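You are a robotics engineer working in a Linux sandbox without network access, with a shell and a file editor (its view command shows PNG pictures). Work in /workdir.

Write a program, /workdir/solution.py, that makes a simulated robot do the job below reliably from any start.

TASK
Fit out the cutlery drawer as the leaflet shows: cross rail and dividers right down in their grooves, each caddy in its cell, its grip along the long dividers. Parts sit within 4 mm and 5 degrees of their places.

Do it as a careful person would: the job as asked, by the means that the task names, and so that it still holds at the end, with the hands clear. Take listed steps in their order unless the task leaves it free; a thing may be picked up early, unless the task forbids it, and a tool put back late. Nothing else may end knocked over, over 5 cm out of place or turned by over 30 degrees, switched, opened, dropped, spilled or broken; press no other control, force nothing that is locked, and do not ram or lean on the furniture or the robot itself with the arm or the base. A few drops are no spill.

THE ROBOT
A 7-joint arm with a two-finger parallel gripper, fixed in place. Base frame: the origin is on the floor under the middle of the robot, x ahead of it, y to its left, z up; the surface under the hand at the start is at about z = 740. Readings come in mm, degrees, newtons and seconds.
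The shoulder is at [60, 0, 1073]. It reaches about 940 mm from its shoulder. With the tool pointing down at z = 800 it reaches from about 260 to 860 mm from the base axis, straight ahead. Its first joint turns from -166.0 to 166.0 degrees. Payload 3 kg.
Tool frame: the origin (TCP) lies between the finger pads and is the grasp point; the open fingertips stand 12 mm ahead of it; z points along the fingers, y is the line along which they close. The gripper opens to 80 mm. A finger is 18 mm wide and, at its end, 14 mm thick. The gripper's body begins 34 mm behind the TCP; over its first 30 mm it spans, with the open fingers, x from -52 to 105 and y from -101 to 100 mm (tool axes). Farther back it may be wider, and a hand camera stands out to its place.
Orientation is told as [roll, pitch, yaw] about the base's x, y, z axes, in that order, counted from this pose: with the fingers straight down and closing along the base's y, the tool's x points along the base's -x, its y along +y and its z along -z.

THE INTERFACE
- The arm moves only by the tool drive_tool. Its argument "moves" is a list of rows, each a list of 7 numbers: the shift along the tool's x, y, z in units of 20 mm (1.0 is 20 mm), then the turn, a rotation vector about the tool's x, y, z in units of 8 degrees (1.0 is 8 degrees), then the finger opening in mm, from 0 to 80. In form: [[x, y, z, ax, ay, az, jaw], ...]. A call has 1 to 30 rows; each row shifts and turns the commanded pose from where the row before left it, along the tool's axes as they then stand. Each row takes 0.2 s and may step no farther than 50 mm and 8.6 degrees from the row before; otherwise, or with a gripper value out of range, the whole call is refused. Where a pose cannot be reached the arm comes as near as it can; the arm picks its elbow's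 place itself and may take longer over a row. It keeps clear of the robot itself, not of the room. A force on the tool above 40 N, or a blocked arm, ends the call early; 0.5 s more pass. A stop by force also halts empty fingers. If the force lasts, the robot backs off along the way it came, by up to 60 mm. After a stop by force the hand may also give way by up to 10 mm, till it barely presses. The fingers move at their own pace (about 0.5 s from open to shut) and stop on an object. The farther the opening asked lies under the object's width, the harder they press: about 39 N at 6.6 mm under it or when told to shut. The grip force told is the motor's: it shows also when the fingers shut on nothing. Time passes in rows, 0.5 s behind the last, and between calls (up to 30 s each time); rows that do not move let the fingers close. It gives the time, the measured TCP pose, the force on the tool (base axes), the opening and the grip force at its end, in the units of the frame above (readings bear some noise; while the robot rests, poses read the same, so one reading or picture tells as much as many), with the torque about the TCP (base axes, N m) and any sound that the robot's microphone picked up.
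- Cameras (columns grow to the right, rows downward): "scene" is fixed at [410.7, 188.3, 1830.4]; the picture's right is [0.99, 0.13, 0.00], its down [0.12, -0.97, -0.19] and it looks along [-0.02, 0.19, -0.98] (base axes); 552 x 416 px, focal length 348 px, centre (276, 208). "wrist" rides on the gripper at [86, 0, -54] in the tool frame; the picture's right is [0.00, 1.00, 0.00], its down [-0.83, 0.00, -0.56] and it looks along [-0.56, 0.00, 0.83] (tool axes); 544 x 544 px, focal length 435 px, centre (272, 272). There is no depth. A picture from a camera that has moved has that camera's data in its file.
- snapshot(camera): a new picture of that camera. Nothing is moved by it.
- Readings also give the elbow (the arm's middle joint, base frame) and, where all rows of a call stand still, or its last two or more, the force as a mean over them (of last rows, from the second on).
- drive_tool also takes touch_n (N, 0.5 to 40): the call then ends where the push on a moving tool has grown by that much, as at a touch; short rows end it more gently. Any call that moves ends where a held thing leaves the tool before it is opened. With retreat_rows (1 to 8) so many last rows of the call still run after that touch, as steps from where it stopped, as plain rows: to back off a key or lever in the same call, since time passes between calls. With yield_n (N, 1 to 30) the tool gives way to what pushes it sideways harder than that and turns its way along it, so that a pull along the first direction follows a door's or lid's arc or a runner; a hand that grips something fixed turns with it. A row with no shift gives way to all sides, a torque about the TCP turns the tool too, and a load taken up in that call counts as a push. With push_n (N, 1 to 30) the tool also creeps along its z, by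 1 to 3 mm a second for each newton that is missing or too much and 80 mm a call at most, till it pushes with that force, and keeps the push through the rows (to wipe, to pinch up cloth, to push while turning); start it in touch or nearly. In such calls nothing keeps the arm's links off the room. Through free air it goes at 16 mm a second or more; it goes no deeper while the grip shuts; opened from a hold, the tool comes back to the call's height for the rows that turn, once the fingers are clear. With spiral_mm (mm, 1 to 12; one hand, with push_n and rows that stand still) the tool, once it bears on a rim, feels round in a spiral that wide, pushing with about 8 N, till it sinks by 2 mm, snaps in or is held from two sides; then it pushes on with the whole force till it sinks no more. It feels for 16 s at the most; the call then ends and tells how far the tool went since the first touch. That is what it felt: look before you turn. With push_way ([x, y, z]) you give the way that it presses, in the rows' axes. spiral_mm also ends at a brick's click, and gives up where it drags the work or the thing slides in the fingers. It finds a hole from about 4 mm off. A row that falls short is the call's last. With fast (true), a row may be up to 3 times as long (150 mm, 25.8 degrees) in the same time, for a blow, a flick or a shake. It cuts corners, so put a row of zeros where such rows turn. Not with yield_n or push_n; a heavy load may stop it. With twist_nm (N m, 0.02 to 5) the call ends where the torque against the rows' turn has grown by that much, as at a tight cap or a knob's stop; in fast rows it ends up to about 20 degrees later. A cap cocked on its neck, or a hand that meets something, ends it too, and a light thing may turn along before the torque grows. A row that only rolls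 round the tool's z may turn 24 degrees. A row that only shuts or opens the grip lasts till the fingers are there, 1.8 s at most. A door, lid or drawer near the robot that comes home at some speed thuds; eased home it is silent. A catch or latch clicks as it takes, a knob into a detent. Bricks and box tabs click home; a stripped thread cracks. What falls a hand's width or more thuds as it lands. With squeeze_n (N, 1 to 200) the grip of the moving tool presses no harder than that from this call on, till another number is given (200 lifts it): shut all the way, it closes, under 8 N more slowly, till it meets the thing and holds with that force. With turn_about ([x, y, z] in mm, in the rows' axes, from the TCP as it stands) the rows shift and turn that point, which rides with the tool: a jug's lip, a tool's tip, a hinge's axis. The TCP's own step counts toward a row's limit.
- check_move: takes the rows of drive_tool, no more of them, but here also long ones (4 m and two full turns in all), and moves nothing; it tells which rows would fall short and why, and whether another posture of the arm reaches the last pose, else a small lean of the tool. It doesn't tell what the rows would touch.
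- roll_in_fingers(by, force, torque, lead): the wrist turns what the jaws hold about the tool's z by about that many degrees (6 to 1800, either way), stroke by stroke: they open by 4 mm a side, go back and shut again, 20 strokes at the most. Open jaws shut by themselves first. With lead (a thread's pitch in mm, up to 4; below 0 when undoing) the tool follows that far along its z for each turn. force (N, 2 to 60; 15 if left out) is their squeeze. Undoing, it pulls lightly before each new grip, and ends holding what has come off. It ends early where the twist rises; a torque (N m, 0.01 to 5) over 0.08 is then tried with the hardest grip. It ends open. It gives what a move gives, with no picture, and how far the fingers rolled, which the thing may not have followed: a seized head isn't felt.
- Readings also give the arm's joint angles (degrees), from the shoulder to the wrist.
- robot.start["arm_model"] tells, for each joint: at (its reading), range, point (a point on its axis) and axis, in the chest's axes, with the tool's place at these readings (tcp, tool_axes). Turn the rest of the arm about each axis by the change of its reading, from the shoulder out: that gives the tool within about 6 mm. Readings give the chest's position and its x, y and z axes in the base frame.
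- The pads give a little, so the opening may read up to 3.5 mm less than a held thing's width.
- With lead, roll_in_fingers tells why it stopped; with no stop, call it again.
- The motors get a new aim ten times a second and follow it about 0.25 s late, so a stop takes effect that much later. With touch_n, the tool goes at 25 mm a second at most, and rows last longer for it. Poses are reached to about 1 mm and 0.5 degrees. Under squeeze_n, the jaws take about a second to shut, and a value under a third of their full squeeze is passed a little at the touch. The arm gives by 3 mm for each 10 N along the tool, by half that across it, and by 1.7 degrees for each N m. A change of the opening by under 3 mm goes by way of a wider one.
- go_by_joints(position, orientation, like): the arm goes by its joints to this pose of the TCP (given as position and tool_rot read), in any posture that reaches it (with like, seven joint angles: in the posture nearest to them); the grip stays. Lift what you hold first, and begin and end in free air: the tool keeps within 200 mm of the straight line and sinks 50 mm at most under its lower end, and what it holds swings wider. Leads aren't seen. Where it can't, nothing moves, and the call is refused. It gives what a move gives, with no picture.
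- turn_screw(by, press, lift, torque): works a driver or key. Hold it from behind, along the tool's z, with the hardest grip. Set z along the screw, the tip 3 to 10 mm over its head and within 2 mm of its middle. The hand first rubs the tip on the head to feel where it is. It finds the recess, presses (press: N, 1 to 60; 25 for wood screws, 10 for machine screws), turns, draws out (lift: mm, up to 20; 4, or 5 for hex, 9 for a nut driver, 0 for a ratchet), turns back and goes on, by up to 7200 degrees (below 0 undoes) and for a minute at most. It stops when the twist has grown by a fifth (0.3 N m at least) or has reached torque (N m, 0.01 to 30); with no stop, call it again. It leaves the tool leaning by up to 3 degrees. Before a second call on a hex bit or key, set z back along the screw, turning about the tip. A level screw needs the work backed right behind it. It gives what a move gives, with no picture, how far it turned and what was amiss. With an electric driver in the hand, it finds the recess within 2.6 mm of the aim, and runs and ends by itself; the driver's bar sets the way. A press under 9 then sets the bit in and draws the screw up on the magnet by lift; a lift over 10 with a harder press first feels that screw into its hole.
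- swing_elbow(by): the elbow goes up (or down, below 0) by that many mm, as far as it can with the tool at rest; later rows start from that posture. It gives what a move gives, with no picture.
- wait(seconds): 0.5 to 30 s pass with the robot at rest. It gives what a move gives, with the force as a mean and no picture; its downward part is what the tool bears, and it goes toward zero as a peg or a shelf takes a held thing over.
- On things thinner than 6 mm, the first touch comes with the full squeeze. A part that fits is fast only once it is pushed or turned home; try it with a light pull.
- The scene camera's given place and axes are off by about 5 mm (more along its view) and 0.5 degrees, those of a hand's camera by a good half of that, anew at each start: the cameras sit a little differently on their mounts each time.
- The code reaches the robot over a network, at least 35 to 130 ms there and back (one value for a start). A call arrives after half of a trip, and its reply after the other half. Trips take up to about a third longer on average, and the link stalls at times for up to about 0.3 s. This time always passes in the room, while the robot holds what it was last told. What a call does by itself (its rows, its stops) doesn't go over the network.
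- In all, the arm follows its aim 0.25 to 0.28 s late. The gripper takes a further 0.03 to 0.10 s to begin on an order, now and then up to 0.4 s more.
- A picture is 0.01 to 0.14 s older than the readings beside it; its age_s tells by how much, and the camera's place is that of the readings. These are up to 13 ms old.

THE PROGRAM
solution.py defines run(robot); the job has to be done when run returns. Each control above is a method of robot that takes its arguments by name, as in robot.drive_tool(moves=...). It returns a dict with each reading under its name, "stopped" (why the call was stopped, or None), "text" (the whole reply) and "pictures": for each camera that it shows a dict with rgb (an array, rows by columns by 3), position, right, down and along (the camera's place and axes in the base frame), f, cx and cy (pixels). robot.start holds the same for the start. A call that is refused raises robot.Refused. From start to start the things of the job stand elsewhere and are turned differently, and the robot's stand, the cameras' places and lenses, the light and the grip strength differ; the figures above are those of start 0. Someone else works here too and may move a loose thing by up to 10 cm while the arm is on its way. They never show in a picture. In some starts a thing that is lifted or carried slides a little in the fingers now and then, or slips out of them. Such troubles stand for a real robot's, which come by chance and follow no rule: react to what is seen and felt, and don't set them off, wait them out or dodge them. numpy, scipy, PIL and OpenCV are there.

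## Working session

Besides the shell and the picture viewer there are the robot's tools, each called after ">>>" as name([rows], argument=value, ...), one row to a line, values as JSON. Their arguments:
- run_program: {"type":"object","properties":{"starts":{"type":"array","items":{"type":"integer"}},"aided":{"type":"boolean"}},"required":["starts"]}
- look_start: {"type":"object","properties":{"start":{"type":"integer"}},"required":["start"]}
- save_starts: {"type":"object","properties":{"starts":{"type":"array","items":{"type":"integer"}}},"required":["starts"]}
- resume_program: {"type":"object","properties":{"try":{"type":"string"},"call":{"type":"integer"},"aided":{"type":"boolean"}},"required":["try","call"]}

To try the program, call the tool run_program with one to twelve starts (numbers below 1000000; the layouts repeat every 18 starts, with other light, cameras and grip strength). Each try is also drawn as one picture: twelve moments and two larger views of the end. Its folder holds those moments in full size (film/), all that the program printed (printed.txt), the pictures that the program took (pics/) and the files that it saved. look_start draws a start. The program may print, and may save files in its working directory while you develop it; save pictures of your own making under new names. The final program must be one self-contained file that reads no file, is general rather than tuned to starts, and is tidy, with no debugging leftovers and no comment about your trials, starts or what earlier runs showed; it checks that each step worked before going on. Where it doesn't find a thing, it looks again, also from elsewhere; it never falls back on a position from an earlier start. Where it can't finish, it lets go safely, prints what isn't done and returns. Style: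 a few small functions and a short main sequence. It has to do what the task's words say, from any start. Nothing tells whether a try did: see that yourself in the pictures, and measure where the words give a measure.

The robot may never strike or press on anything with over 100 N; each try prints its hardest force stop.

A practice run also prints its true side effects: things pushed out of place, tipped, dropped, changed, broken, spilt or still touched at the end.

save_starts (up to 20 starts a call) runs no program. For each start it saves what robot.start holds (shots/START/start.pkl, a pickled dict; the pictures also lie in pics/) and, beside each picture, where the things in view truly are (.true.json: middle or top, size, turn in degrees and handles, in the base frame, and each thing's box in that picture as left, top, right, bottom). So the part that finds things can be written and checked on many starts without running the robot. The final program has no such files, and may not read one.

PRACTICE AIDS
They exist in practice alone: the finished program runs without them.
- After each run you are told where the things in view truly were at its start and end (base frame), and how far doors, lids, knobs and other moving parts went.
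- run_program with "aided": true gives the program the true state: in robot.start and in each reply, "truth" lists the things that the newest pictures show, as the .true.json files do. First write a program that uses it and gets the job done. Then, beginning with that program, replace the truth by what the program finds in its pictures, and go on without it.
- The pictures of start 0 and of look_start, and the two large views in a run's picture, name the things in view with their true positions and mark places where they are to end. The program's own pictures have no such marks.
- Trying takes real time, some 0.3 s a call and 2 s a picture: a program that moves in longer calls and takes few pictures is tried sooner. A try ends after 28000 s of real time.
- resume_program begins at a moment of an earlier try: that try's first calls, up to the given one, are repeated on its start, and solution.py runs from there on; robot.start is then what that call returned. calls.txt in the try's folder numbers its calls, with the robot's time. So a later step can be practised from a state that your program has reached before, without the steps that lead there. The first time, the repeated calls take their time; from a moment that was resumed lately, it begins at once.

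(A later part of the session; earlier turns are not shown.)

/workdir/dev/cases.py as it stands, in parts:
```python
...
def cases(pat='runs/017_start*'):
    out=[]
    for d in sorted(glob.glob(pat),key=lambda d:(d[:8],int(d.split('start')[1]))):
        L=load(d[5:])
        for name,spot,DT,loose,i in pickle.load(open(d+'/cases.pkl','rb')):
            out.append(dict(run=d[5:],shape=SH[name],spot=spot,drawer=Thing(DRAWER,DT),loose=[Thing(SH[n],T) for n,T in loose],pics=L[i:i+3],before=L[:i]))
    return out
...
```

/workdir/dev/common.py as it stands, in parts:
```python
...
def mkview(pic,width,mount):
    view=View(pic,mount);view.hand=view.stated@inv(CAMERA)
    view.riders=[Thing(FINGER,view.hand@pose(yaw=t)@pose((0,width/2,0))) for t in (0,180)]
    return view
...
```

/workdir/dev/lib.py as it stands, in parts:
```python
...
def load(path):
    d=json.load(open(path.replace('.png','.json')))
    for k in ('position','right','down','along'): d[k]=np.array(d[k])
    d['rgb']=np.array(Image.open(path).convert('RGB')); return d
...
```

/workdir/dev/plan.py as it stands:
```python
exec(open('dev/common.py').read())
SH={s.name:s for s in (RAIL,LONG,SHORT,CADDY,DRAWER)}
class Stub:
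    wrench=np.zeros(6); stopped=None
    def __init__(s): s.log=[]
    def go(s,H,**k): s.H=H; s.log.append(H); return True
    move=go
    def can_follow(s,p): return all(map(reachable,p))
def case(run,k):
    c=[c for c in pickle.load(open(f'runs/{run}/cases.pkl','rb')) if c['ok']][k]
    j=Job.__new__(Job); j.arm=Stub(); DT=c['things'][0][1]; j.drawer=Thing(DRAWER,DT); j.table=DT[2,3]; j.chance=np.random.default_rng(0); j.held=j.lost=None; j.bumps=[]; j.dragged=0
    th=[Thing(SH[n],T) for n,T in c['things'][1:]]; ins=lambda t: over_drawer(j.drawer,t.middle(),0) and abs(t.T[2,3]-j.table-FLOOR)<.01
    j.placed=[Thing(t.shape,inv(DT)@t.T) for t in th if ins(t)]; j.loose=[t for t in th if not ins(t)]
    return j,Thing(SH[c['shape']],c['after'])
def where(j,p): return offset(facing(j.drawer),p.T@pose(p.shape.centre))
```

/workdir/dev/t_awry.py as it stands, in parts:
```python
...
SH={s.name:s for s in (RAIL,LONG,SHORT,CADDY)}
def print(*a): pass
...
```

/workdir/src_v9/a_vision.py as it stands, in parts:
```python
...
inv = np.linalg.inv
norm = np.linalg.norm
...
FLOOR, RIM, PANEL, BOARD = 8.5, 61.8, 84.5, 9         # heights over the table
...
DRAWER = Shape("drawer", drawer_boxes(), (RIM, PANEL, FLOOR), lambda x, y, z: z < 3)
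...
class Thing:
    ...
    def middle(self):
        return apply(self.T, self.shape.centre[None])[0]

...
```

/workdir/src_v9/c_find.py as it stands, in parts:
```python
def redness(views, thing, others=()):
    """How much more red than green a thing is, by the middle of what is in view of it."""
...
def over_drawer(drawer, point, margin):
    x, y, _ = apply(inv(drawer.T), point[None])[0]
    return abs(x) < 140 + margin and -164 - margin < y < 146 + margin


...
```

```bash
cd /workdir; cat > dev/mk_more.py <<'EOF'
exec(open('dev/plan.py').read())
import re,ast
k=200
for f in sorted(glob.glob('runs/047*/log.pkl')):
    run=f.split('/')[1]; L=load(run); T=[l for l in open(f'runs/{run}/log.txt').read().split('\n') if not l.startswith('@')]
    CS=pickle.load(open(f'runs/{run}/cases.pkl','rb')); red=None; cnt=0
    for i,l in enumerate(T):
        m=re.match(r'seek ([a-z ]+) (\[.*?\]) (.*)',l)
        if not m: continue
        n=int(T[i-1][1:]); c=([c for c in CS if c['end']>n] or CS[-1:])[0]; d=Thing(DRAWER,c['things'][0][1])
        if red is None: red=redness([mkview(e[1],e[2],L[n][3]) for e in L[n-7:n-2]],d)
        if m[1]!='caddy' or m[2]=='[]': continue
        th=[t for t in (Thing(SH[a],b) for a,b in c['things'][1:]) if over_drawer(d,t.middle(),0) and abs(t.T[2,3]-d.T[2,3]-FLOOR)<.01]
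        v=mkview(*L[n-1][1:4]); spot=v.stated[:3,3]+420*v.stated[:3,2]
        tr={tuple(t['centre']):t for e in L[n-2:n+1] for t in e[4] if 'caddy' in t['name'] and not any(norm(x.middle()-t['centre'])<6 for x in th)}
        cols=ast.literal_eval(m[2])
        pickle.dump(dict(name=f'{run[-2:]}:{n}',DT=d.T,red=red,placed=[(t.shape.name,inv(d.T)@t.T) for t in th],pics=[e[1:4] for e in L[n-2:n+1]],shape='caddy',spot=spot,colours=cols,truth=list(tr.values())),open(f'dev/awry/{k}.pkl','wb')); k+=1
print(k)
print(*[int(f[-7:-4]) for f in sorted(glob.glob('dev/awry/*')) if pickle.load(open(f,'rb'))['shape']=='caddy'],file=open('/tmp/caddies','w'))
EOF
python3 dev/mk_more.py; cat /tmp/caddies; export OMP_NUM_THREADS=1; time python3 dev/t_awry.py $(cat /tmp/caddies) | grep -v 'MISS \[\] FALSE \[\]' | cut -c1-200
```

```text
223
1 2 6 7 8 27 28 34 69 100 102 106 107 108 200 201 202 203 204 205 206 207 208 209 210 211 212 213 214 215 216 217 218 219 220 221 222
001 019_start1#89 ca MISS [([324, 21, 35], 0)] FALSE []
106 034_start37#82 ca MISS [] FALSE [([154, 203, 62], 127, 0.21)]
202 87:161 ca MISS [] FALSE [([184, 178, 55], 128, 0.28), ([234, 200, 31], 102, 0.18)]
203 90:108 ca MISS [([-101, -71, 70], 110)] FALSE []
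206 90:150 ca MISS [([-100, -70, 70], 111)] FALSE []
213 90:191 ca MISS [([-100, -70, 70], 111)] FALSE []
216 90:209 ca MISS [] FALSE [([-813, 111, 30], 62, 0.23)]
221 93:92 ca MISS [([175, -66, 35], 67)] FALSE [([164, -66, 36], 23, 0.28)]
37 missed 5 false 5 time 8.182879815230498
real	2m32.623s
user	4m58.251s
sys	0m1.910s
```

```bash
cd /workdir; ls; ls src dev; wc -l src/*.py solution.py; cat src/*.py | diff - solution.py | head; diff -r src src_v9 | head
```

```text
dev
pics
runs
shots
solution.py
src
src_v1
src_v2
src_v3
src_v4
src_v5
src_v6
src_v7
src_v8
src_v9
start0
tools_view.py
dev:
awry
build.sh
case0.pkl
case10.pkl
case12.pkl
case15.pkl
case16.pkl
case18.pkl
case19.pkl
case2.pkl
case21.pkl
case22.pkl
case24.pkl
case25.pkl
case27.pkl
case29.pkl
case3.pkl
case30.pkl
case32.pkl
case6.pkl
case8.pkl
case9.pkl
cases.py
check.py
collect.py
common.py
drop.py
drop2.py
drop3.py
dump.py
exp.py
exp2.py
exp3.py
exp4.py
exp5.py
falls.py
first.py
fit0.py
fit1.py
fit2.py
frompics.py
hunt.py
leaf.py
lib.py
m1.py
m2.py
m3.py
m4.py
mk_cases.py
mk_close.py
mk_more.py
mont.py
more_cases.pkl
moves.py
onend.py
pick.py
plan.py
probe.py
prof.py
pull.py
reach.py
res.py
sheet.py
show.sh
sub.py
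surveys.py
t_awry.py
t_c13.py
t_caddy.py
t_close.py
t_col.py
t_far.py
t_find.py
t_find2.py
t_hand.py
t_hand2.py
t_hunt.py
t_inhand.py
t_lying.py
t_one.py
t_plan.py
t_scene.py
t_short.py
t_stand.py
t_survey.py
tg.py
trail.py
trap.py

src:
a_vision.py
b_arm.py
c_find.py
c_seat.py
d_grips.py
e_job.py
   310 src/a_vision.py
   177 src/b_arm.py
   164 src/c_find.py
    82 src/c_seat.py
   119 src/d_grips.py
   461 src/e_job.py
  1313 solution.py
  2626 total
```

```bash
cd /workdir; cat src/a_vision.py src/b_arm.py
```

```text
"""Fit out the cutlery drawer: cross rail, long dividers, short dividers, caddies.

Every thing is a set of boxes whose edges are matched against the pictures.
Poses are 4x4 matrices in the base frame; units are mm, degrees and newtons.
"""
import contextlib
import functools
import itertools

import cv2
import numpy as np
from scipy import fft
from scipy.spatial.transform import Rotation


# ---------------------------------------------------------------- poses

def pose(xyz=(0, 0, 0), yaw=0, pitch=0, roll=0):
    T = np.eye(4)
    T[:3, :3] = Rotation.from_euler("xyz", [roll, pitch, yaw], degrees=True).as_matrix()
    T[:3, 3] = xyz
    return T


def motion(v):
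    """The pose(s) given by a shift and a rotation vector, six numbers each."""
    v = np.asarray(v, float)
    T = np.tile(np.eye(4), v.shape[:-1] + (1, 1))
    T[..., :3, :3] = Rotation.from_rotvec(v[..., 3:], degrees=True).as_matrix()
    T[..., :3, 3] = v[..., :3]
    return T


def offset(A, B):
    """The shift and rotation vector that take pose A to pose B, in A's axes."""
    T = inv(A) @ B
    return np.r_[T[:3, 3], Rotation.from_matrix(T[:3, :3]).as_rotvec(degrees=True)]


def apply(T, points):
    return np.swapaxes(T[..., :3, :3] @ np.swapaxes(points, -1, -2) + T[..., :3, 3:], -1, -2)


def heading(T):
    return np.degrees(np.arctan2(T[1, 0], T[0, 0]))


def tilt(T):
    return np.degrees(np.arccos(np.clip(T[..., 2, 2], -1, 1)))


def raised(T, dz):
    return pose((0, 0, dz)) @ T


inv = np.linalg.inv
norm = np.linalg.norm
HALF_TURN = pose(yaw=180)
UPSIDE_DOWN = pose((0, 0, 50), roll=180)


# ---------------------------------------------------------------- shapes

class Shape:
    """Boxes (x0, x1, y0, y1, z0, z1), and points along the edges of their union.

    Levels are the heights of its tops, ignore tells the edges that don't show
    while it stands, and seams are heights where the real thing is smooth.
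    """

    def __init__(self, name, boxes, levels=(), ignore=None, seams=()):
        self.name, self.levels = name, levels
        self.boxes = np.sort(np.array(boxes, float).reshape(-1, 3, 2)).transpose(0, 2, 1)
        self.low, self.high = self.boxes[:, 0].min(0), self.boxes[:, 1].max(0)
        samples = []
        for (lo, hi), axis, i, j in itertools.product(self.boxes, range(3), (0, 1), (0, 1)):
            count = max(3, int((hi - lo)[axis] / 3))
            for t in (np.arange(count) + 0.5) / count:
                samples.append([lo + (hi - lo) * np.roll([t, i, j], axis), np.eye(3)[axis]])
        points, along = np.array(samples).transpose(1, 0, 2)
        filled = sum(self.contains(points + i * np.roll(along, 1, 1) + j * np.roll(along, 2, 1))
                     for i in (-0.05, 0.05) for j in (-0.05, 0.05))
        keep = (filled % 2 == 1) & ~np.isin(points[:, 2], seams) & ~(ignore(*points.T) if ignore else np.False_)
        self.points, self.along = points[keep], along[keep]
        self.centre, self.radius = (self.low + self.high) / 2, norm(self.high - self.low) / 2
        self.whole = Shape(name, boxes, levels, seams=seams) if ignore else self

    def contains(self, points):
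        p = points[:, None]
        return ((p > self.boxes[:, 0]) & (p < self.boxes[:, 1])).all(2).any(1)

    def hides(self, points, eye):
        """Which points are hidden from the eye by this shape, all in the shape's frame."""
        ray = (eye - points).T / norm(eye - points, axis=1) + 1e-9
        a, b = (np.ascontiguousarray(self.boxes.transpose(1, 2, 0))[..., None] - points.T.copy()[:, None]) / ray[:, None]
        return (np.maximum(a, b).min(0) - np.minimum(a, b).max(0).clip(0) > 0.3).any(0)


PITCH, RAIL_Y, SHORT_Y, CELL_Y = 66, 68, -40, 103     # the drawer's grid; its front is at -y
FLOOR, RIM, PANEL, BOARD = 8.5, 61.8, 84.5, 9         # heights over the table


def spans(end, gaps):
    """The stretches of -end..end that are left between 9 mm gaps."""
    return np.r_[-end, np.add.outer(gaps, [-4.5, 4.5]).ravel(), end].reshape(-1, 2)


def drawer_boxes():
    boxes = [(-140, 140, -146, 146, 0, FLOOR), (-147, 147, -164, -146, 0, PANEL)]
    for s in (-1, 1):
        boxes += [(132 * s, 140 * s, -146, 146, FLOOR, RIM), (-140, 140, 138 * s, 146 * s, FLOOR, RIM)]
        boxes += [(*x, 134.2 * s, 139 * s, FLOOR, RIM) for x in spans(132, [-PITCH, 0, PITCH])]
        boxes += [(128.2 * s, 133 * s, *y, FLOOR, RIM) for y in spans(138, [SHORT_Y, RAIL_Y])]
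    return boxes


# A part's x runs along its length (a caddy's: along its grip); its origin is the middle of its foot.
DRAWER = Shape("drawer", drawer_boxes(), (RIM, PANEL, FLOOR), lambda x, y, z: z < 3)
RAIL = Shape("cross rail", [(-131.2, 131.2, -4, 4, 0, 24.7)]
             + [(*x, -4, 4, 24.7, 50) for x in spans(131.2, [-PITCH, 0, PITCH])], (50,),
             lambda x, y, z: z < 17)
LONG = Shape("long divider", [(-137.2, 137.2, -2, 2, 25.5, 50), (-137.2, SHORT_Y - 4.5, -4, 4, 0, 50),
                              (SHORT_Y - 4.5, SHORT_Y + 4.5, -2, 2, 0, 50),
                              (SHORT_Y + 4.5, RAIL_Y - 4.7, -4, 4, 0, 50),
                              (RAIL_Y - 4.7, RAIL_Y + 4.7, -4, 4, 25.5, 50),
                              (RAIL_Y + 4.7, 137.2, -4, 4, 0, 50)], (50,), lambda x, y, z: z < 17)
SHORT = Shape("short divider", [(-30.2, 30.2, -4, 4, 0, 50)], (50,), lambda x, y, z: z < 17)
CADDY = Shape("caddy", [(-27.4, 27.4, -25.4, 25.4, 2, 8), (-26, 26, -2, 2, 8, 52)]
              + [(-29.4, 29.4, 25.4 * s, 27.4 * s, 20, 34) for s in (-1, 1)]
              + [(27.4 * s, 29.4 * s, -27.4, 27.4, 20, 34) for s in (-1, 1)]
              + [(26 * s, 27.4 * s, -25.4, 25.4, 8, 20) for s in (-1, 1)]
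              + [(-27.4, 27.4, 24 * s, 25.4 * s, 8, 20) for s in (-1, 1)], (34, 52),
              lambda x, y, z: (z > 2) & (z < 22) | (abs(x) > 22) & (abs(y) > 20), seams=(8, 20))


class Thing:
    def __init__(self, shape, T, colour=None):
        self.shape, self.T, self.colour = shape, T, colour

    def middle(self):
        return apply(self.T, self.shape.centre[None])[0]

    def lowest(self):
        return apply(self.T, self.shape.whole.points)[:, 2].min()

    def touches(self, other):
        return norm(self.middle() - other.middle()) < self.shape.radius + other.shape.radius and any(
            a.shape.contains(apply(inv(a.T) @ b.T, b.shape.whole.points)).any() for a, b in ((self, other), (other, self)))


# ---------------------------------------------------------------- pictures

def edge_field(image):
    """Edge strength (0 to 1) with the doubled angle of the edge's normal, as complex numbers."""
    gx, gy = (cv2.Sobel(image, cv2.CV_32F, *d, scale=1 / 8) for d in ((1, 0), (0, 1)))
    field = ((gx + 1j * gy) ** 2).sum(2)
    return field / (abs(field) + 0.15 ** 2)


def blurred(field, sigma):
    return cv2.GaussianBlur(field.real.copy(), (0, 0), sigma) + 1j * cv2.GaussianBlur(field.imag.copy(), (0, 0), sigma)


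def sample(image, uv):
    uv = (uv - 0.5).astype(np.float32)
    return cv2.remap(image, uv[..., 0], uv[..., 1], cv2.INTER_CUBIC, borderMode=cv2.BORDER_REPLICATE)


class View:
    """A picture, its camera, the camera's error on its mount, and what rides in front of it."""

    def __init__(self, picture, mount=np.eye(4), riders=()):
        self.rgb = np.asarray(picture["rgb"], np.float32)
        self.image = cv2.GaussianBlur(np.sqrt(self.rgb * (100 / self.rgb.mean()) + 4), (0, 0), 0.7)
        self.f, self.centre = picture["f"], np.array([picture["cx"], picture["cy"]])
        self.stated = pose(picture["position"])
        self.stated[:3, :3] = Rotation.from_matrix(
            np.array([picture["right"], picture["down"], picture["along"]]).T).as_matrix()
        self.T, self.riders = self.stated @ mount, list(riders)
        self.field = edge_field(self.image)
        self.blurred = functools.cache(functools.partial(blurred, self.field))
        self.redness = 2 * np.log(self.image[..., 0] / self.image[..., 1])

    def project(self, points, camera=None):
        p = apply(inv(self.T if camera is None else camera), points)
        return p[..., :2] / p[..., 2:].clip(1) * self.f + self.centre

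    def pixels(self, points):
        """Rows and columns of points; -1 or the picture's size for those outside it."""
        u, v = np.moveaxis(np.floor(self.project(points)).astype(int).clip(-1, self.rgb.shape[1::-1]), -1, 0)
        return v, u

    def sees(self, points, things=()):
        uv = self.project(points)
        seen = ((uv > 5) & (uv < np.array(self.rgb.shape[1::-1]) - 5)).all(1)
        for thing in [*self.riders, *things]:
            local = apply(inv(thing.T), np.vstack([points[seen], self.T[:3, 3]]))
            seen[seen] = ~thing.shape.hides(local[:-1], local[-1])
        return seen

    def edges_of(self, thing, others=()):
        """The thing's edge points that are in plain view, and a second point 1 mm along each edge."""
        a, b = thing.shape.points, thing.shape.points + thing.shape.along
        length = norm(self.project(apply(thing.T, b)) - self.project(apply(thing.T, a)), axis=1)
        scale = self.f / norm(apply(thing.T, a) - self.T[:3, 3], axis=1)
        seen = self.sees(apply(thing.T, a), [thing, *others]) & (length > 0.25 * scale)
        return a[seen], b[seen]

    def trace(self, thing, others, reach):
        """Seeks the picture's edges within reach pixels of the thing's: points, pixels, normals, weights."""
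        a, b = self.edges_of(thing, others)
        if not len(a):
            return a, np.zeros((0, 2)), np.zeros((0, 2)), np.zeros(0)
        uv = self.project(apply(thing.T, a))
        along = self.project(apply(thing.T, b)) - uv
        along /= norm(along, axis=1)[:, None]
        normal = along[:, ::-1] * [-1, 1]
        steps = np.arange(-reach - 1, reach + 1.1, 0.5)
        line = uv[:, None] + steps[:, None] * normal[:, None]
        profile = sum(sample(self.image, line + k * along[:, None]) for k in (-1.5, 0, 1.5)) / 3
        slope = norm(profile[:, 2:] - profile[:, :-2], axis=2)
        before, here, after, steps = slope[:, :-2], slope[:, 1:-1], slope[:, 2:], steps[2:-2]
        peaks = here * (here > before) * (here >= after) * (here > 0.12)
        best = np.arange(len(a)), (peaks * np.exp(-(steps / reach) ** 2)).argmax(1)
        shift = steps[best[1]] + ((after - before) / (8 * here - 4 * before - 4 * after).clip(1e-6))[best].clip(-1, 1)
        return a, uv + shift[:, None] * normal, normal, (peaks[best] / 0.5).clip(0, 1)


# ---------------------------------------------------------------- matching

def scan(views, shape, foot, centre, radius, cell=1.5, count=6):
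    """The likeliest level poses of a shape that stands at height foot within radius of centre."""
    size = fft.next_fast_len(int(2 * (radius + norm(shape.high[:2])) / cell))
    axis = (np.arange(size) - size // 2) * cell
    xy = np.stack(np.meshgrid(axis, axis), -1)
    layers = []
    for level in shape.levels:
        plane = np.dstack([xy + centre[:2], np.full((size, size), foot + level)])
        field, shown = 0, 0
        for view in views:
            seen = view.sees(plane[::4, ::4].reshape(-1, 3)).reshape(plane[::4, ::4].shape[:2])
            seen = seen.repeat(4, 0).repeat(4, 1)[:size, :size]
            field, shown = field + seen * edge_field(sample(view.image, view.project(plane))), shown + seen
        on_level = (abs(shape.points[:, 2] - level) < 0.1) & (shape.along[:, 2] == 0)
        layers.append((fft.fft2((field / shown.clip(1)).astype(np.complex64)),
                       shape.points[on_level, :2] @ [1, 1j], shape.along[on_level, :2] @ [1j, -1]))
    best, best_yaw = np.zeros((size, size)), np.zeros((size, size))
    for yaw in np.arange(0, 360 if shape is DRAWER else 180, min(5, np.degrees(1.5 * cell / shape.high[0]))):
        turn, spectrum = np.exp(1j * np.radians(yaw)), 0
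        for field, points, normals in layers:
            template, at = np.zeros((size, size), np.complex64), np.round(points * turn / cell)
            np.add.at(template, (at.imag.astype(int), at.real.astype(int)), (normals * turn) ** 2)
            spectrum = spectrum + field * fft.fft2(template).conj()
        score = fft.ifft2(spectrum).real
        best_yaw[score > best] = yaw
        best = np.maximum(best, score)
    peak = (best == cv2.dilate(best, np.ones((7, 7)))) & (best > 0) & (norm(xy, axis=2) < radius)
    order = np.argsort(-best[peak])[:count]
    return [pose((*(p + centre[:2]), foot), yaw) for p, yaw in zip(xy[peak][order], best_yaw[peak][order])]


def wander(views, thing, spread, others=(), blurs=(4, 3, 2, 1.5, 1, 1)):
    """Random search for a better pose, within about spread (mm, degrees) of the thing's."""
    rng, spread = np.random.default_rng(0), np.array(spread, float)
    pivot = pose((0, 0, thing.shape.levels[0]))
    for blur in blurs:
        steps = rng.normal(size=(500, 6)) * spread
        steps[0] = 0
        poses, score = thing.T @ pivot @ motion(steps) @ inv(pivot), np.zeros(len(steps))
        for view in views:
            a, b = view.edges_of(thing, others)
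            a, b = a[::len(a) // 150 + 1], b[::len(a) // 150 + 1]
            uv = view.project(apply(poses, a))
            along = (view.project(apply(poses, b)) - uv) @ [1, 1j]
            u, v = (uv.astype(int).clip(0, np.array(view.rgb.shape[1::-1]) - 1)).transpose(2, 0, 1)
            score -= (view.blurred(blur)[v, u] * along.conj() / along).real.sum(1)
        order = np.argsort(-score)
        thing.T, spread = poses[order[0]], 0.4 * spread + 0.4 * steps[order[:15]].std(0)


def fit(views, thing, spread, others=(), reaches=(4, 3, 2, 2), mount_spread=None):
    """Least-squares fit of the thing's pose, and with mount_spread also of the camera's mount.

    Returns the share of the thing's visible edges that the pictures bear out.
    """
    start = thing.T
    spread = np.r_[spread, mount_spread or [1e-6] * 6]
    free = np.flatnonzero(spread > 1e-5)
    for reach in reaches:
        traces = [view.trace(thing, others, reach) for view in views]
        weight = np.concatenate([trace[3] for trace in traces])
        if len(weight) < 12:
            return 0

        def misses(x):
            T, shift = thing.T @ motion(x[:6]), motion(x[6:])
            return np.concatenate([((view.project(apply(T, points), view.T @ shift) - uv) * normal).sum(1)
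                                   for view, (points, uv, normal, _) in zip(views, traces)])

        x, miss = np.zeros(12), misses(np.zeros(12))
        J = np.array([(misses(0.01 * np.eye(12)[k]) - miss) / 0.01 for k in free]).T
        drift = np.r_[offset(start, thing.T), offset(views[0].stated, views[0].T)][free]
        for _ in range(6):
            w = weight / (1 + ((miss + J @ x[free]) / (reach / 4)) ** 2)
            x[free] = -np.linalg.solve(J.T * w @ J + np.diag(spread[free] ** -2.0),
                                       J.T * w @ miss + drift / spread[free] ** 2)
        thing.T = thing.T @ motion(x[:6])
        for view in views:
            view.T = view.T @ motion(x[6:])
    return np.mean((abs(miss + J @ x[free]) < 0.9) * np.sqrt(weight))


# ---------------------------------------------------------------- the arm
# The hand's frame lies at the TCP and stands upright when the fingers point down:
# the wrist camera sits at its -x and looks towards its +x.

SHOULDER, TABLE = np.array([60, 0, 1073]), 740
TOOL_AXES = np.array([-1, 1, -1, -1, 1, -1])
CAMERA = pose((-86.4, 0, 54.4), yaw=90, roll=145.84)
FINGER = Shape("finger", [(-11, 11, -1, 20, -13, 10), (-13, 13, 2, 32, 10, 45)])


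class Trouble(Exception):
    """A step did not work."""


class Hopeless(Exception):
    """Trying again won't help."""


def bearing(point):
    return np.degrees(np.arctan2(point[1] - SHOULDER[1], point[0] - SHOULDER[0]))


def lean(H):
    """The rotation vector by which a hand pose leans from the upright."""
    return np.degrees(np.array([-H[1, 2], H[0, 2], 0]) / np.sinc(tilt(H) / 180))


def twist(H):
    """How far a hand pose is turned about its own axis from the middle of the wrist's range."""
    return (heading(motion([0, 0, 0, *-lean(H)]) @ H) - bearing(H[:3, 3]) + 135) % 360 - 180


def reachable(H, slack=0):
    up = H[:3, 2]
    arm = H[:3, 3] + 207 * up - SHOULDER
    return (225 < np.hypot(arm @ up, norm(np.cross(arm, up)) - 88) < 706 + slack
            and norm((H[:3, 3] - SHOULDER)[:2]) > 250 and abs(twist(H)) < 156 + slack)


def between(A, B, step, turn=8.3):
    """Hand poses on the way from A to B, at most step mm and turn degrees apart."""
    a, b = (np.r_[H[:3, 3], lean(H), twist(H) + bearing(H[:3, 3]) + 45] for H in (A, B))
    count = int(max(norm((b - a)[:3]) / step, (norm((b - a)[3:6]) + abs(b - a)[6]) / turn)) + 1
    return [motion(v[:6]) @ pose(yaw=v[6]) for v in np.linspace(a, b, count + 1)[1:]]


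def fingers(H, jaw, shape=FINGER):
    return [Thing(shape, H @ pose(yaw=turn) @ pose((0, jaw / 2, 0))) for turn in (0, 180)]


class Arm:
    """Hand poses are told as the wrist camera has them; the pose readings are put right to match."""

    def __init__(self, robot):
        self.robot, self.jaw, self.mount, self.gaps = robot, 80, np.eye(4), [np.zeros(6)]
        self.note(robot.start)
        self.aim = self.home = self.H
        self.cramped = False    # whether its posture has kept it from an aim

    def note(self, reading):
        self.told = pose(reading["position"], *reading["tool_rot"][::-1])
        gap = np.median(self.gaps, 0)
        self.H = pose(self.told[:3, 3]) @ motion(gap) @ pose(-self.told[:3, 3]) @ self.told
        self.wrench = np.array([reading.get("mean force", reading["ft_force"]), reading["wrist_torque"]])
        self.width, self.stopped = reading["gripper_width"], reading["stopped"]

    def rows(self, path, rest=0):
        rows = [offset(a, b) * TOOL_AXES / [20, 20, 20, 8, 8, 8] for a, b in zip([self.aim, *path], path)]
        return [[*map(float, row), float(self.jaw)] for row in rows + [np.zeros(6)] * rest]

    def can_follow(self, poses):
        path = [H for A, B in zip([self.aim, *poses], poses) for H in between(A, B, 400, 40)]
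        return "would fall short" not in self.robot.check_move(moves=self.rows(path[:30]))

    def drive(self, path, rest=2, **options):
        """Leads the aim through a list of hand poses and rests; False if the robot stopped early."""
        rows = self.rows(path, rest)
        for first in range(0, len(rows), 30):
            self.note(self.robot.drive_tool(moves=rows[first:first + 30], **options))
            if self.stopped:
                self.aim = self.H
                return False
        self.aim = [self.aim, *path][-1]
        return True

    def move(self, H, step=45, **options):
        self.aim = self.H
        return self.drive(between(self.H, H, step), **options)

    def go(self, H, exact=False, step=45):
        """Moves through free air."""
        for _ in range(4):
            if not self.move(H, step):
                raise Trouble(f"the arm was stopped: {self.stopped}")
            miss = offset(self.H, H)
            if norm(miss[:3]) < (0.9 if exact else 8) and norm(miss[3:]) < (0.45 if exact else 3):
                return
        if norm(miss[:3]) > 8 or norm(miss[3:]) > 3:
            self.cramped = True
            raise Trouble("the arm can't reach its aim")

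    def unwind(self):
        """Lifts the hand high and takes the arm back to the posture that it began in."""
        start, top = self.robot.start, SHOULDER[2] + 60.0
        self.move(raised(self.H, max(0, top - self.H[2, 3])), step=20)
        with contextlib.suppress(self.robot.Refused):
            self.note(self.robot.go_by_joints(position=[*start["position"][:2], float(top)],
                                              orientation=start["tool_rot"], like=start["joint angles"]))
        self.aim, self.cramped = self.H, False

    def lift_elbow(self):
        with contextlib.suppress(self.robot.Refused):
            self.note(self.robot.swing_elbow(by=300))

    def set_jaw(self, jaw):
        self.jaw = jaw
        self.drive([], rest=3)

    def snap(self):
        view = View(self.robot.snapshot(camera="wrist")["pictures"]["wrist"], self.mount)
        view.hand = view.stated @ inv(CAMERA)
        view.riders = fingers(view.hand, self.width)
        self.gaps.append(offset(pose(self.told[:3, 3]), view.hand @ inv(self.told) @ pose(self.told[:3, 3])))
        return view

    def look(self, point, distance, turn, slope):
        """A picture of a point from that far, heading turn degrees off the arm's own way and slope degrees down."""
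        changes = sorted(itertools.product(range(-120, 121, 10), range(-40, 31, 5)), key=lambda way: abs(way[0]) / 3 + abs(way[1]))
        poses = (pose(point, bearing(point) + turn + more, pitch=max(35, slope + steeper) - 55.8)
                 @ pose(-distance * CAMERA[:3, 2] - CAMERA[:3, 3]) for more, steeper in changes)
        H = next(filter(reachable, poses), self.H)
        self.go(H)
        return self.snap()


# ---------------------------------------------------------------- finding things

def drawer_guesses(arm):
    """Poses that the scene camera suggests for the drawer, from pictures with the arm in different places."""
    ahead = bearing(arm.home[:3, 3])
    for side in (0, -50, 50, -25):
        if side:
            arm.move(pose(SHOULDER, ahead + side) @ pose((400, 0, 80), 45))
        scene = View(arm.robot.snapshot(camera="scene")["pictures"]["scene"])
        guesses = scan([scene], DRAWER, TABLE, SHOULDER, 900, cell=4, count=2)
        yield from (T for T in guesses if norm((T[:3, 3] - SHOULDER)[:2]) > 350 and abs(bearing(T[:3, 3]) - ahead) < 55)


def examine(arm, guess, placed):
    """The drawer, if it is near a guessed pose. The same pictures tell how the wrist camera sits on its mount."""
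    middle = guess[:3, 3] + [0, 0, RIM / 2]
    views = [arm.look(middle, 400, 0, 85)]
    found = []
    for turn in (np.eye(4), HALF_TURN):
        drawer = Thing(DRAWER, guess @ turn)
        wander(views, drawer, [10, 10, 4, 0, 0, 1.5], blurs=(8, 6, 4, 3, 2, 1.5))
        inside = [Thing(part.shape, drawer.T @ part.T) for part in placed]
        found.append((fit(views, drawer, [5, 5, 5, 0, 0, 2], inside), drawer, inside))
    quality, drawer, inside = max(found, key=lambda option: option[0])
    if quality > 0.55:
        views += [arm.look(middle, *spot) for spot in ((330, -80, 65), (330, 0, 58), (330, 90, 60), (360, 175, 70))]
        quality = fit(views, drawer, [9, 9, 9, 0, 0, 3], inside, reaches=(12, 8, 6, 4, 3, 2, 2),
                      mount_spread=[3, 3, 3, 0.3, 0.3, 0.3])
    if quality <= 0.55:
        raise Trouble("this isn't the drawer")
    drawer.redness = redness(views, drawer)
    arm.mount = inv(views[0].stated) @ views[0].T
    return drawer


def find_drawer(arm, placed, guesses):
    for guess in itertools.chain(guesses, drawer_guesses(arm)):
        with contextlib.suppress(Trouble):
            return examine(arm, guess, placed)
    raise Trouble("the drawer isn't found")
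```

```bash
cd /workdir; cat src/c_find.py src/c_seat.py src/d_grips.py
```

```text
def redness(views, thing, others=()):
    """How much more red than green a thing is, by the middle of what is in view of it."""
    shape = thing.shape
    core = shape.centre + (shape.points - shape.centre) * (0.95 if shape is DRAWER else 0.8)
    core = apply(thing.T, core[shape.points[:, 2] == RIM] if shape is DRAWER else core)
    values = np.concatenate([view.redness[view.pixels(core[view.sees(core, others)])] for view in views])
    return np.median(values) if len(values) else 0


# How surely a redness, counted from the drawer's, is of each colour.
TINTS = {"wood": ([-0.12, 0], [0, 1]), "white": ([-0.45, -0.35, -0.12, -0.06], [0, 1, 1, 0]), "green": ([-0.45, -0.35], [1, 0])}


def facing(drawer):
    """The drawer's pose, turned so that its y points away from the robot and towards the leaflet."""
    return drawer.T if (drawer.T[:3, 3] - SHOULDER) @ drawer.T[:3, 1] > 0 else drawer.T @ HALF_TURN


def over_drawer(drawer, point, margin):
    x, y, _ = apply(inv(drawer.T), point[None])[0]
    return abs(x) < 140 + margin and -164 - margin < y < 146 + margin


class Search:
    """Looks for parts of one shape and of the given colours in pictures of one spot, apart from the known things."""

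    def __init__(self, views, shape, colours, spot, known):
        self.views, self.shape, self.spot, self.known = views, shape, spot, list(known)
        self.drawer, self.table = known[0], known[0].T[2, 3]
        self.chance = np.random.default_rng(0)
        self.probe = self.chance.permutation(len(shape.whole.points))[:60]
        self.colours = [np.pad(sum(np.interp(view.redness - self.drawer.redness, *TINTS[colour]) for colour in colours), (0, 1))
                        for view in views]

    def edge_maps(self, reach):
        """For each view and each of 12 directions, how strong an unexplained edge lies within reach pixels."""
        disc = cv2.getStructuringElement(cv2.MORPH_ELLIPSE, (2 * reach + 1,) * 2)
        maps = []
        for view in self.views:
            explained = np.zeros(view.field.shape, np.uint8)
            for thing in self.known:
                points, _ = view.edges_of(Thing(thing.shape.whole, thing.T), self.known)
                explained[view.pixels(apply(thing.T, points))] = 1
            field = blurred(view.field * (1 - cv2.dilate(explained, np.ones((5, 5)))), 1)
            strength, turn = abs(field), np.angle(-field)
            layers = (strength * np.exp(4 * np.cos(turn - k * np.pi / 6) - 4) for k in range(12))
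            maps.append(np.array([np.pad(cv2.blur(cv2.dilate(layer, disc), (reach, reach)), (0, 1)) for layer in layers]))
        return maps

    def support(self, maps, a, b):
        """How well each view bears out edges at points a that run towards points b."""
        turns = (np.round(np.angle((view.project(b) - view.project(a)) @ [1, 1j]) * 12 / np.pi) for view in self.views)
        return np.array([layers[(turn.astype(int) % 12, *view.pixels(a))].mean(-1)
                         for view, layers, turn in zip(self.views, maps, turns)])

    def rate(self, maps, poses):
        """How well poses of the shape agree with the edges and colours in the pictures."""
        points, along, centre = self.shape.whole.points[self.probe], self.shape.whole.along[self.probe], self.shape.centre
        core = apply(poses, centre + 0.8 * (points - centre))
        colour = np.max([colours[view.pixels(core)].mean(-1) for view, colours in zip(self.views, self.colours)], 0)
        return colour * self.support(maps, apply(poses, points), apply(poses, points + along)).mean(0)

    def lines(self):
        """The straight edges in space on which the views agree best, as pairs of ends."""
        heights = self.table + np.array([(h, h + d) for h in range(0, 140, 2) for d in range(-72, 73, 3)])
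        maps, found, least = self.edge_maps(1), [], 20 + self.shape.radius / 5
        for view, colours in zip(self.views, self.colours):
            grey = cv2.normalize(view.image.sum(2), None, 0, 255, cv2.NORM_MINMAX, cv2.CV_8U)
            for ends in cv2.createLineSegmentDetector(quant=1).detect(grey)[0].reshape(-1, 2, 2) + 0.5:
                u, v = ends.mean(0).astype(int)
                rays = np.c_[(ends - view.centre) / view.f, [1, 1]] @ view.T[:3, :3].T
                a, b = (view.T[:3, 3] + rays[k] * (heights[:, [k]] - view.T[2, 3]) / rays[k, 2] for k in (0, 1))
                length = norm(b - a, axis=1)
                slope = abs(b - a)[:, 2] / length
                keep = (length > least) & (length < 2 * self.shape.radius) & (slope < 0.35)
                keep &= (norm((a + b) / 2 - self.spot, axis=1) < 260) & (apply(inv(facing(self.drawer)), a)[:, 1] < 260)
                if keep.any() and colours[max(v - 3, 0):v + 4, max(u - 3, 0):u + 4].max() > 0.7:
                    points = np.linspace(a[keep], b[keep], 10, axis=1)
                    score = self.support(maps, points, points + (b - a)[keep, None] / 100).mean(0) - 0.3 * slope[keep]
                    best = score.argmax()
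                    found.append((score[best] * min(length[keep][best], 3 * least) ** 0.5, points[best, [0, -1]]))
        return [ends for _, ends in sorted(found, key=lambda line: -line[0])[:90]]

    def laid_along(self, maps, a, b, count=1500):
        """The best pose of those that lay some edge of the shape along the line from a to b."""
        shape, run = self.shape.whole, (b - a) / norm(b - a)
        pick = self.chance.integers(len(shape.points), size=count)
        x = shape.along[pick] * self.chance.choice([-1, 1], (count, 1))
        own = np.tile(np.eye(4), (count, 1, 1))
        own[:, :3] = np.stack([x, np.roll(x, 1, 1), abs(np.roll(x, 2, 1)), shape.points[pick]], 2)
        line = pose((a + b) / 2, np.degrees(np.arctan2(run[1], run[0])), -np.degrees(np.arcsin(run[2])))
        poses = line @ motion(np.outer(self.chance.uniform(-180, 180, count), np.eye(6)[3])) @ inv(own)
        foot = apply(poses, shape.points[self.probe])[..., 2].min(1) - self.table
        return poses[(self.rate(maps, poses) * (foot > -5) * (foot < 90)).argmax()]

    def study(self, T, standing):
        """The part that best explains the pictures near pose T, with how well it does so."""
        shape, size = self.shape, self.shape.high[0]
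        if not standing:
            spread, hold = [3, 2, 2, 6, 100 / size, 100 / size], [9, 9, 9, 20, 9, 9]
        elif shape is CADDY:
            spread, hold = [2, 2, 4, 6, 6, 3], [5, 5, 5, 8, 8, 5]
        else:
            spread, hold = [4, 1.5, 1, 0, 0, 30 / size], [5, 5, 2, 0.3, 0.3, 2]
        turns = [np.eye(4), pose(yaw=90)] if shape is CADDY else [np.eye(4)] if shape is SHORT else [
            turn @ flip for turn in (np.eye(4), HALF_TURN) for flip in [np.eye(4), UPSIDE_DOWN][:1 if standing else 2]]
        found = []
        for kind, turn in itertools.product([shape] if size < 50 else [RAIL, LONG], turns):
            part = Thing(kind if standing else kind.whole, T @ turn)
            wander(self.views, part, spread, self.known, blurs=(2.5, 2, 1.5, 1, 1))
            part.quality, part.shape = fit(self.views, part, hold, self.known, reaches=(3, 2, 2)), kind
            found.append(part)
        part = max(found, key=lambda part: part.quality)
        tint = redness(self.views, part, self.known) - self.drawer.redness
        wooden = tint > -0.08 or shape is not CADDY and part.quality > 0.8
        part.colour = "wood" if wooden else "green" if tint < -0.4 else "white"
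        return part

    def sunk(self, T):
        """Whether much of the shape in pose T would be inside the drawer's wood."""
        return DRAWER.contains(apply(inv(self.drawer.T) @ T, self.shape.whole.points[self.probe])).mean() > 0.4

    def best_of(self, poses, standing):
        """The parts that turn out to be at some of the guessed poses."""
        least_merit = 0.17 if self.shape is CADDY and not standing else 0.22
        least_quality = 0.66 if self.shape is not CADDY and standing else 0.5
        found = []
        while len(poses):
            tries, maps = [], self.edge_maps(1)
            for T in poses[np.argsort(-self.rate(self.edge_maps(3), poses))]:
                if len(tries) == (4 if standing or self.shape.radius > 50 else 12):
                    break
                if not self.sunk(T) and not any(norm(offset(T, other)) < 12 for other in tries):
                    tries.append(T)
            parts = [self.study(T, standing) for T in tries]
            for part in parts:
                part.rating = self.rate(maps, part.T[None])[0]
                part.merit = part.quality * part.rating
            part = max(parts, key=lambda part: part.merit, default=None)
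            if not part or part.merit < least_merit or part.quality < least_quality:
                break
            by_leaflet = apply(inv(facing(self.drawer)), part.middle()[None])[0, 1] > 215
            if standing or part.merit > 0.35 or not by_leaflet:
                found.append(part)
            self.known.append(part)
            poses = poses[norm(apply(poses, part.shape.centre[None])[:, 0] - part.middle(), axis=1) > 15]
        return found

    def upright(self, inside):
        """Guesses at where parts stand, in or against the drawer or else away from it."""
        poses = scan(self.views, self.shape, self.table + (6 if self.shape is CADDY else BOARD), self.spot, 280, count=600)
        return [T for T in poses if over_drawer(self.drawer, T[:3, 3], 8) == inside]

    def standing(self):
        """The parts that stand on the table or on a board."""
        return self.best_of(np.array(self.upright(inside=False)), True)

    def lying(self, guesses):
        """The parts that lie or stand anyhow."""
        maps = self.edge_maps(3)
        along_lines = [self.laid_along(maps, *ends) for ends in self.lines()]
        return self.best_of(np.array([*guesses, *self.upright(inside=True), *along_lines]), False)


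# ---------------------------------------------------------------- putting a part in by feel

class Seating:
    """Lowers a held part into its home. Places and loads are told for the two ends of its foot."""

    def __init__(self, arm, shape, home, grip):
        self.arm, self.shape, self.home, self.grip, self.half = arm, shape, home, grip, shape.high[0]
        self.rim = 50 if shape is SHORT else RIM - FLOOR
        self.margin = 2 + self.half / 70
        self.want, self.trim = np.array([[0, 0, self.rim + self.margin + 2]] * 2), np.zeros((2, 3))

    def hand(self):
        a, b = self.want + self.trim
        _, yaw, rise = np.degrees((b - a) / (2 * self.half))
        return self.home @ pose((a + b) / 2, yaw, -rise) @ inv(self.grip)

    def step(self):
        """Goes to the wanted place, feels the loads, and gives way to those from the side."""
        arm, corners = self.arm, np.array([[-self.half, 0, 0], [self.half, 0, 0]])
        arm.drive([self.hand()], rest=4, touch_n=20)
        T = inv(self.home) @ arm.H @ self.grip
        self.at = apply(T, corners) - corners
        force, torque = (arm.wrench - self.free) @ self.home[:3, :3]
        torque = 1000 * torque + np.cross(apply(inv(self.home), arm.H[None, :3, 3])[0] - T[:3, 3], force)
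        self.load = force / 2 + np.outer([-1, 1], [0, torque[2], -torque[1]]) / (2 * max(self.half, 100))
        self.side = np.c_[[force[0]] * 2, self.load[:, 1]] * [abs(force[0]) > 1.5, abs(self.load[:, 1]).max() > 0.9]
        miss = self.want - self.at
        miss[:, 0] = miss[:, 0].mean()
        self.want[:, :2] += (self.side * [0.15, 0.3]).clip(-0.7, 0.7)
        if not self.side.any() and self.load[:, 2].sum() < 1:
            self.trim += 0.6 * miss * (abs(miss).max(0) > [0.55, 0.55, 1])

    def sink(self, ends, depth, edges=()):
        """Lowers the given ends to a height; False where they meet something before."""
        for _ in range(40):
            height = self.want[ends, 2].max()
            below = max((edge + self.margin for edge in edges if edge - self.margin - 2 < height), default=height)
            if norm(self.side) < 3:
                self.want[ends, 2] = max(depth, height - np.clip(height - below, 1.5, 8))
            self.step()
            if self.load[ends, 2].max() > 0.9 + 0.5 * norm(self.side) + 0.9 * (self.half < 50):
                return False
            if self.at[ends, 2].max() < depth + 1.5:
                return True
        return False

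    def work_in(self, ends, depth, edges=()):
        """Lowers the given ends; where they meet an edge, lifts them and tries a little beside."""
        start = self.want.copy()
        away = (0 in ends) - (1 in ends)
        for along, across in TRIALS:
            if self.sink(ends, depth, edges) or self.at[:, 2].max() < 10:
                return
            if away:
                depth = min(depth, self.at[ends[0], 2] - self.margin)
            self.want[ends, 2] += 3.5
            self.step()
            self.want[:, 0] = start[:, 0] + along if not away else np.clip(self.want[:, 0] + 0.5 * away, -2.5, 2.5)
            self.want[ends, 1] = start[ends, 1] + across
            self.step()
        raise Trouble(f"the {self.shape.name} won't go in")

    def run(self):
        self.arm.go(self.hand())
        self.arm.drive([], rest=6)
        self.free = self.arm.wrench
        self.step()
        self.step()
        if self.shape is not CADDY:
            for end, away in ((0, 0.7), (1, -0.3)):
                self.want[:, 0] = away * self.half / 100
                self.work_in([end], self.rim - self.margin - 1.5)
        self.want[:, 0] = self.want[:, 0] / 2
        self.work_in([0, 1], -6, {LONG: [24.7, 0], CADDY: [self.rim, 50, 0]}.get(self.shape, [0]))
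        self.want[:, 2] -= 1.5
        self.step()


TRIALS = [(along, across * size) for size in (0.7, 1.2, 1.8)
          for along, across in ((0, 1), (0, -1), (size, 0), (-size, 0), (size, -1), (-size, 1))]


# ---------------------------------------------------------------- ways to hold a part

HAND = Shape("hand", [(-20, 20, -96, 96, 33, 40), (-27, 27, -104, 104, 40, 56), (-34, 34, -106, 106, 56, 100),
                      (-107, 55, -22, 22, 42, 100), (-55, 55, -55, 55, 100, 260)])
FINGERTIP = Shape("fingertip", [(-9, 9, 0, 15, -12, 8), (-10, 10, 3, 25, 8, 33)])
BUMP = Shape("bump", [(-9, 9, 0, 15, -16, -8)])
LEAFLET = Shape("leaflet", [(-300, 300, 0, 60, 0, 310)])
OPENING = {RAIL: 22, LONG: 22, SHORT: 22, CADDY: 13}
LANDMARKS = {RAIL: [-131, -PITCH, 0, PITCH, 131], LONG: [-137, SHORT_Y, 137], SHORT: [-30, 30], CADDY: [-26, 26]}


def clear(H, things):
    return not any(Thing(HAND, H).touches(thing) for thing in things)


def top_grips(shape):
    """Grips from above, fit for putting a part in, with a landmark in view: (cost, the part's pose in the hand)."""
    depths = {CADDY: (16, 7), SHORT: (17, 8)}.get(shape, (22, 15, 8))
    for turn, along, pitch, depth in itertools.product((0, 180), range(-100, 101, 4), range(-20, 21, 4), depths):
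        marks = (np.array(LANDMARKS[shape]) - along) * np.cos(np.radians(turn))
        if (abs(along) < shape.high[0] - (27 if depth < 20 else 70) and abs(marks).min() > 15
                and ((-70 < marks) & (marks < -8 - depth)).any()):
            yield abs(along) / 5 + abs(pitch) - depth, inv(pose((along, 0, shape.high[2] - depth), turn, pitch))


def pinches(shape):
    """Where the fingers can close on a part: (a frame with y along their closing, the width there)."""
    if shape is CADDY:
        for at in (-16, 0, 16):
            yield from ((pose((at, 0, 44)), 4), (pose((at, 0, 25)), 55), (pose((0, at, 25), 90), 59))
        return
    for at in np.linspace(-1, 1, 3 if shape is SHORT else 9) * (shape.high[0] - 14):
        yield from ((pose((at, 0, z)), 8) for z in (12, 38))
        yield from ((pose((at, y, 25), roll=90), 50) for y in (-2, 2))
    if shape is SHORT:
        yield from ((pose((0, y, z), 90), 60.5) for y in (-2, 2) for z in (8, 25, 42))


def any_grips(part):
    """All grips on a part as it lies: (cost, the hand's pose, the part's pose in the closed hand, the width)."""
    for (frame, width), turn, pitch, back in itertools.product(pinches(part.shape), (0, 180), range(0, 360, 10), (0, 10)):
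        held = frame @ pose(yaw=turn, pitch=pitch) @ pose((0, 0, back))
        for roll in (0, -16, 16, -32, 32) if width < 5 else [0]:
            H = part.T @ held @ pose(roll=roll)
            if tilt(H) < 95:
                yield tilt(H) + abs(roll) + back + norm(frame[:3, 3] - part.shape.centre) / 3, H, inv(held), width


def presses(part, yaw):
    """Upright hand poses that rest the shut fingertips on top of a part, near its middle first."""
    half = part.shape.high - part.shape.centre
    heights = half / abs(part.T[2, :3]).clip(1e-3)
    for along, across, turn in itertools.product((0, 0.45, -0.45, 0.75, -0.75), (0, 0.5, -0.5), (90, -90, 0, 180)):
        spot = part.shape.centre + [along * half[0], 14 * across, across * half[2]] * (heights > heights.min())
        yield pose(apply(part.T, spot[None])[0] + [0, 0, heights.min() + 12], yaw + turn)


def upright_stands(shape):
    """Poses in the drawer's frame where a part can stand to be gripped anew: on the front panel or the back wall."""
    ledges = (-154, PANEL), (141, RIM)
    if shape in (RAIL, LONG):
        return [pose((0, *ledge), yaw) for ledge in ledges for yaw in (0, 180)]
    flips = [np.eye(4), UPSIDE_DOWN][:1 if shape is CADDY else 2]
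    return [pose((x, *ledge), yaw) @ flip for ledge in ledges for x in (-100, 33, 100) for yaw in range(0, 360, 30) for flip in flips]


def halfway_stands(shape):
    """Where a part can rest between two turns: a long one on end against a side wall, another on its side on the panel."""
    x, y, _ = shape.high
    if shape in (RAIL, LONG):
        return [pose((122.8 * side, at, FLOOR), pitch=1.5 * side) @ pose(yaw=yaw, pitch=90 * end) @ pose((-x * end, 0, -25))
                for at in (14, -89) for side in (-1, 1) for yaw in (-90, 90) for end in (-1, 1)]
    middle, sides = (20, (0, 90, 180, 270)) if shape is CADDY else (25, (0, 180))
    return [pose((0, -154, PANEL + (x if turn % 180 else y)), yaw, roll=90) @ pose((0, 0, -middle), turn)
            for yaw in (-90, 90, 0, 180) for turn in sides]


def flat_stands(shape):
    """Where a long part can lie with room all round it: across a back corner of the drawer."""
    return [pose((96 * side, 101, RIM + 4), yaw - 45 * side, roll=roll) @ pose((0, 0, -25))
            for side in (-1, 1) for yaw in (0, 180) for roll in (-90, 90) if shape in (RAIL, LONG)]


def on_end(shape, T):
    return shape in (RAIL, LONG) and abs(T[2, 0]) > 0.9


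def marks(view, shape, grip):
    """How many pixels the cross edges of a held part lie off their places."""
    part = Thing(shape.whole, view.hand @ grip)
    points, uv, normal, weight = view.trace(part, (), 8)
    miss = ((view.project(apply(part.T, points)) - uv) * normal).sum(1)
    return {tuple(point): miss for point, miss, normal, weight in zip(points, miss, normal, weight)
            if abs(normal[1]) > 0.95 and weight > 0.3}


def in_hand(view, shape, grip):
    """The held part's pose in the hand as a picture shows it, sought ever farther from where it was gripped."""
    found, chance = [], np.random.default_rng(0)
    for drop in [0, *range(20)]:
        slide = motion([0, 0, -drop, 0, 0, 0] + chance.normal(size=6) * [1, 0, 0, 0, 1, 0] * min(drop, 3))
        part = Thing(shape.whole if shape is SHORT else shape, view.hand @ slide @ grip)
        wander([view], part, [2, 0.3, 2, 0, 2, 0], blurs=(6, 4, 3, 2))
        quality = fit([view], part, [3, 1, 3, 0, 3, 0], reaches=(8, 5, 4, 3))
        T = inv(view.hand) @ part.T
        misses = np.array([*marks(view, shape, T).values()])
        aside = abs((T @ inv(grip))[0, 3])
        found.append((quality + (abs(misses) < 1.5).sum() / (100 if shape is CADDY else 40) - aside / 25 - drop / 400, T))
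    return max(found, key=lambda option: option[0])[1]


def held_flat(view, shape, grip):
    """The pose in the hand of a divider that is held by its edges, as a picture shows it."""
    part = Thing(shape.whole, view.hand @ grip)
    wander([view], part, [2, 2, 0.5, 0, 0, 1.5], blurs=(6, 4, 3, 2))
    quality = fit([view], part, [3, 3, 1, 0.5, 0, 3], reaches=(8, 5, 4, 3))
    return inv(view.hand) @ part.T if quality > 0.5 else grip
```

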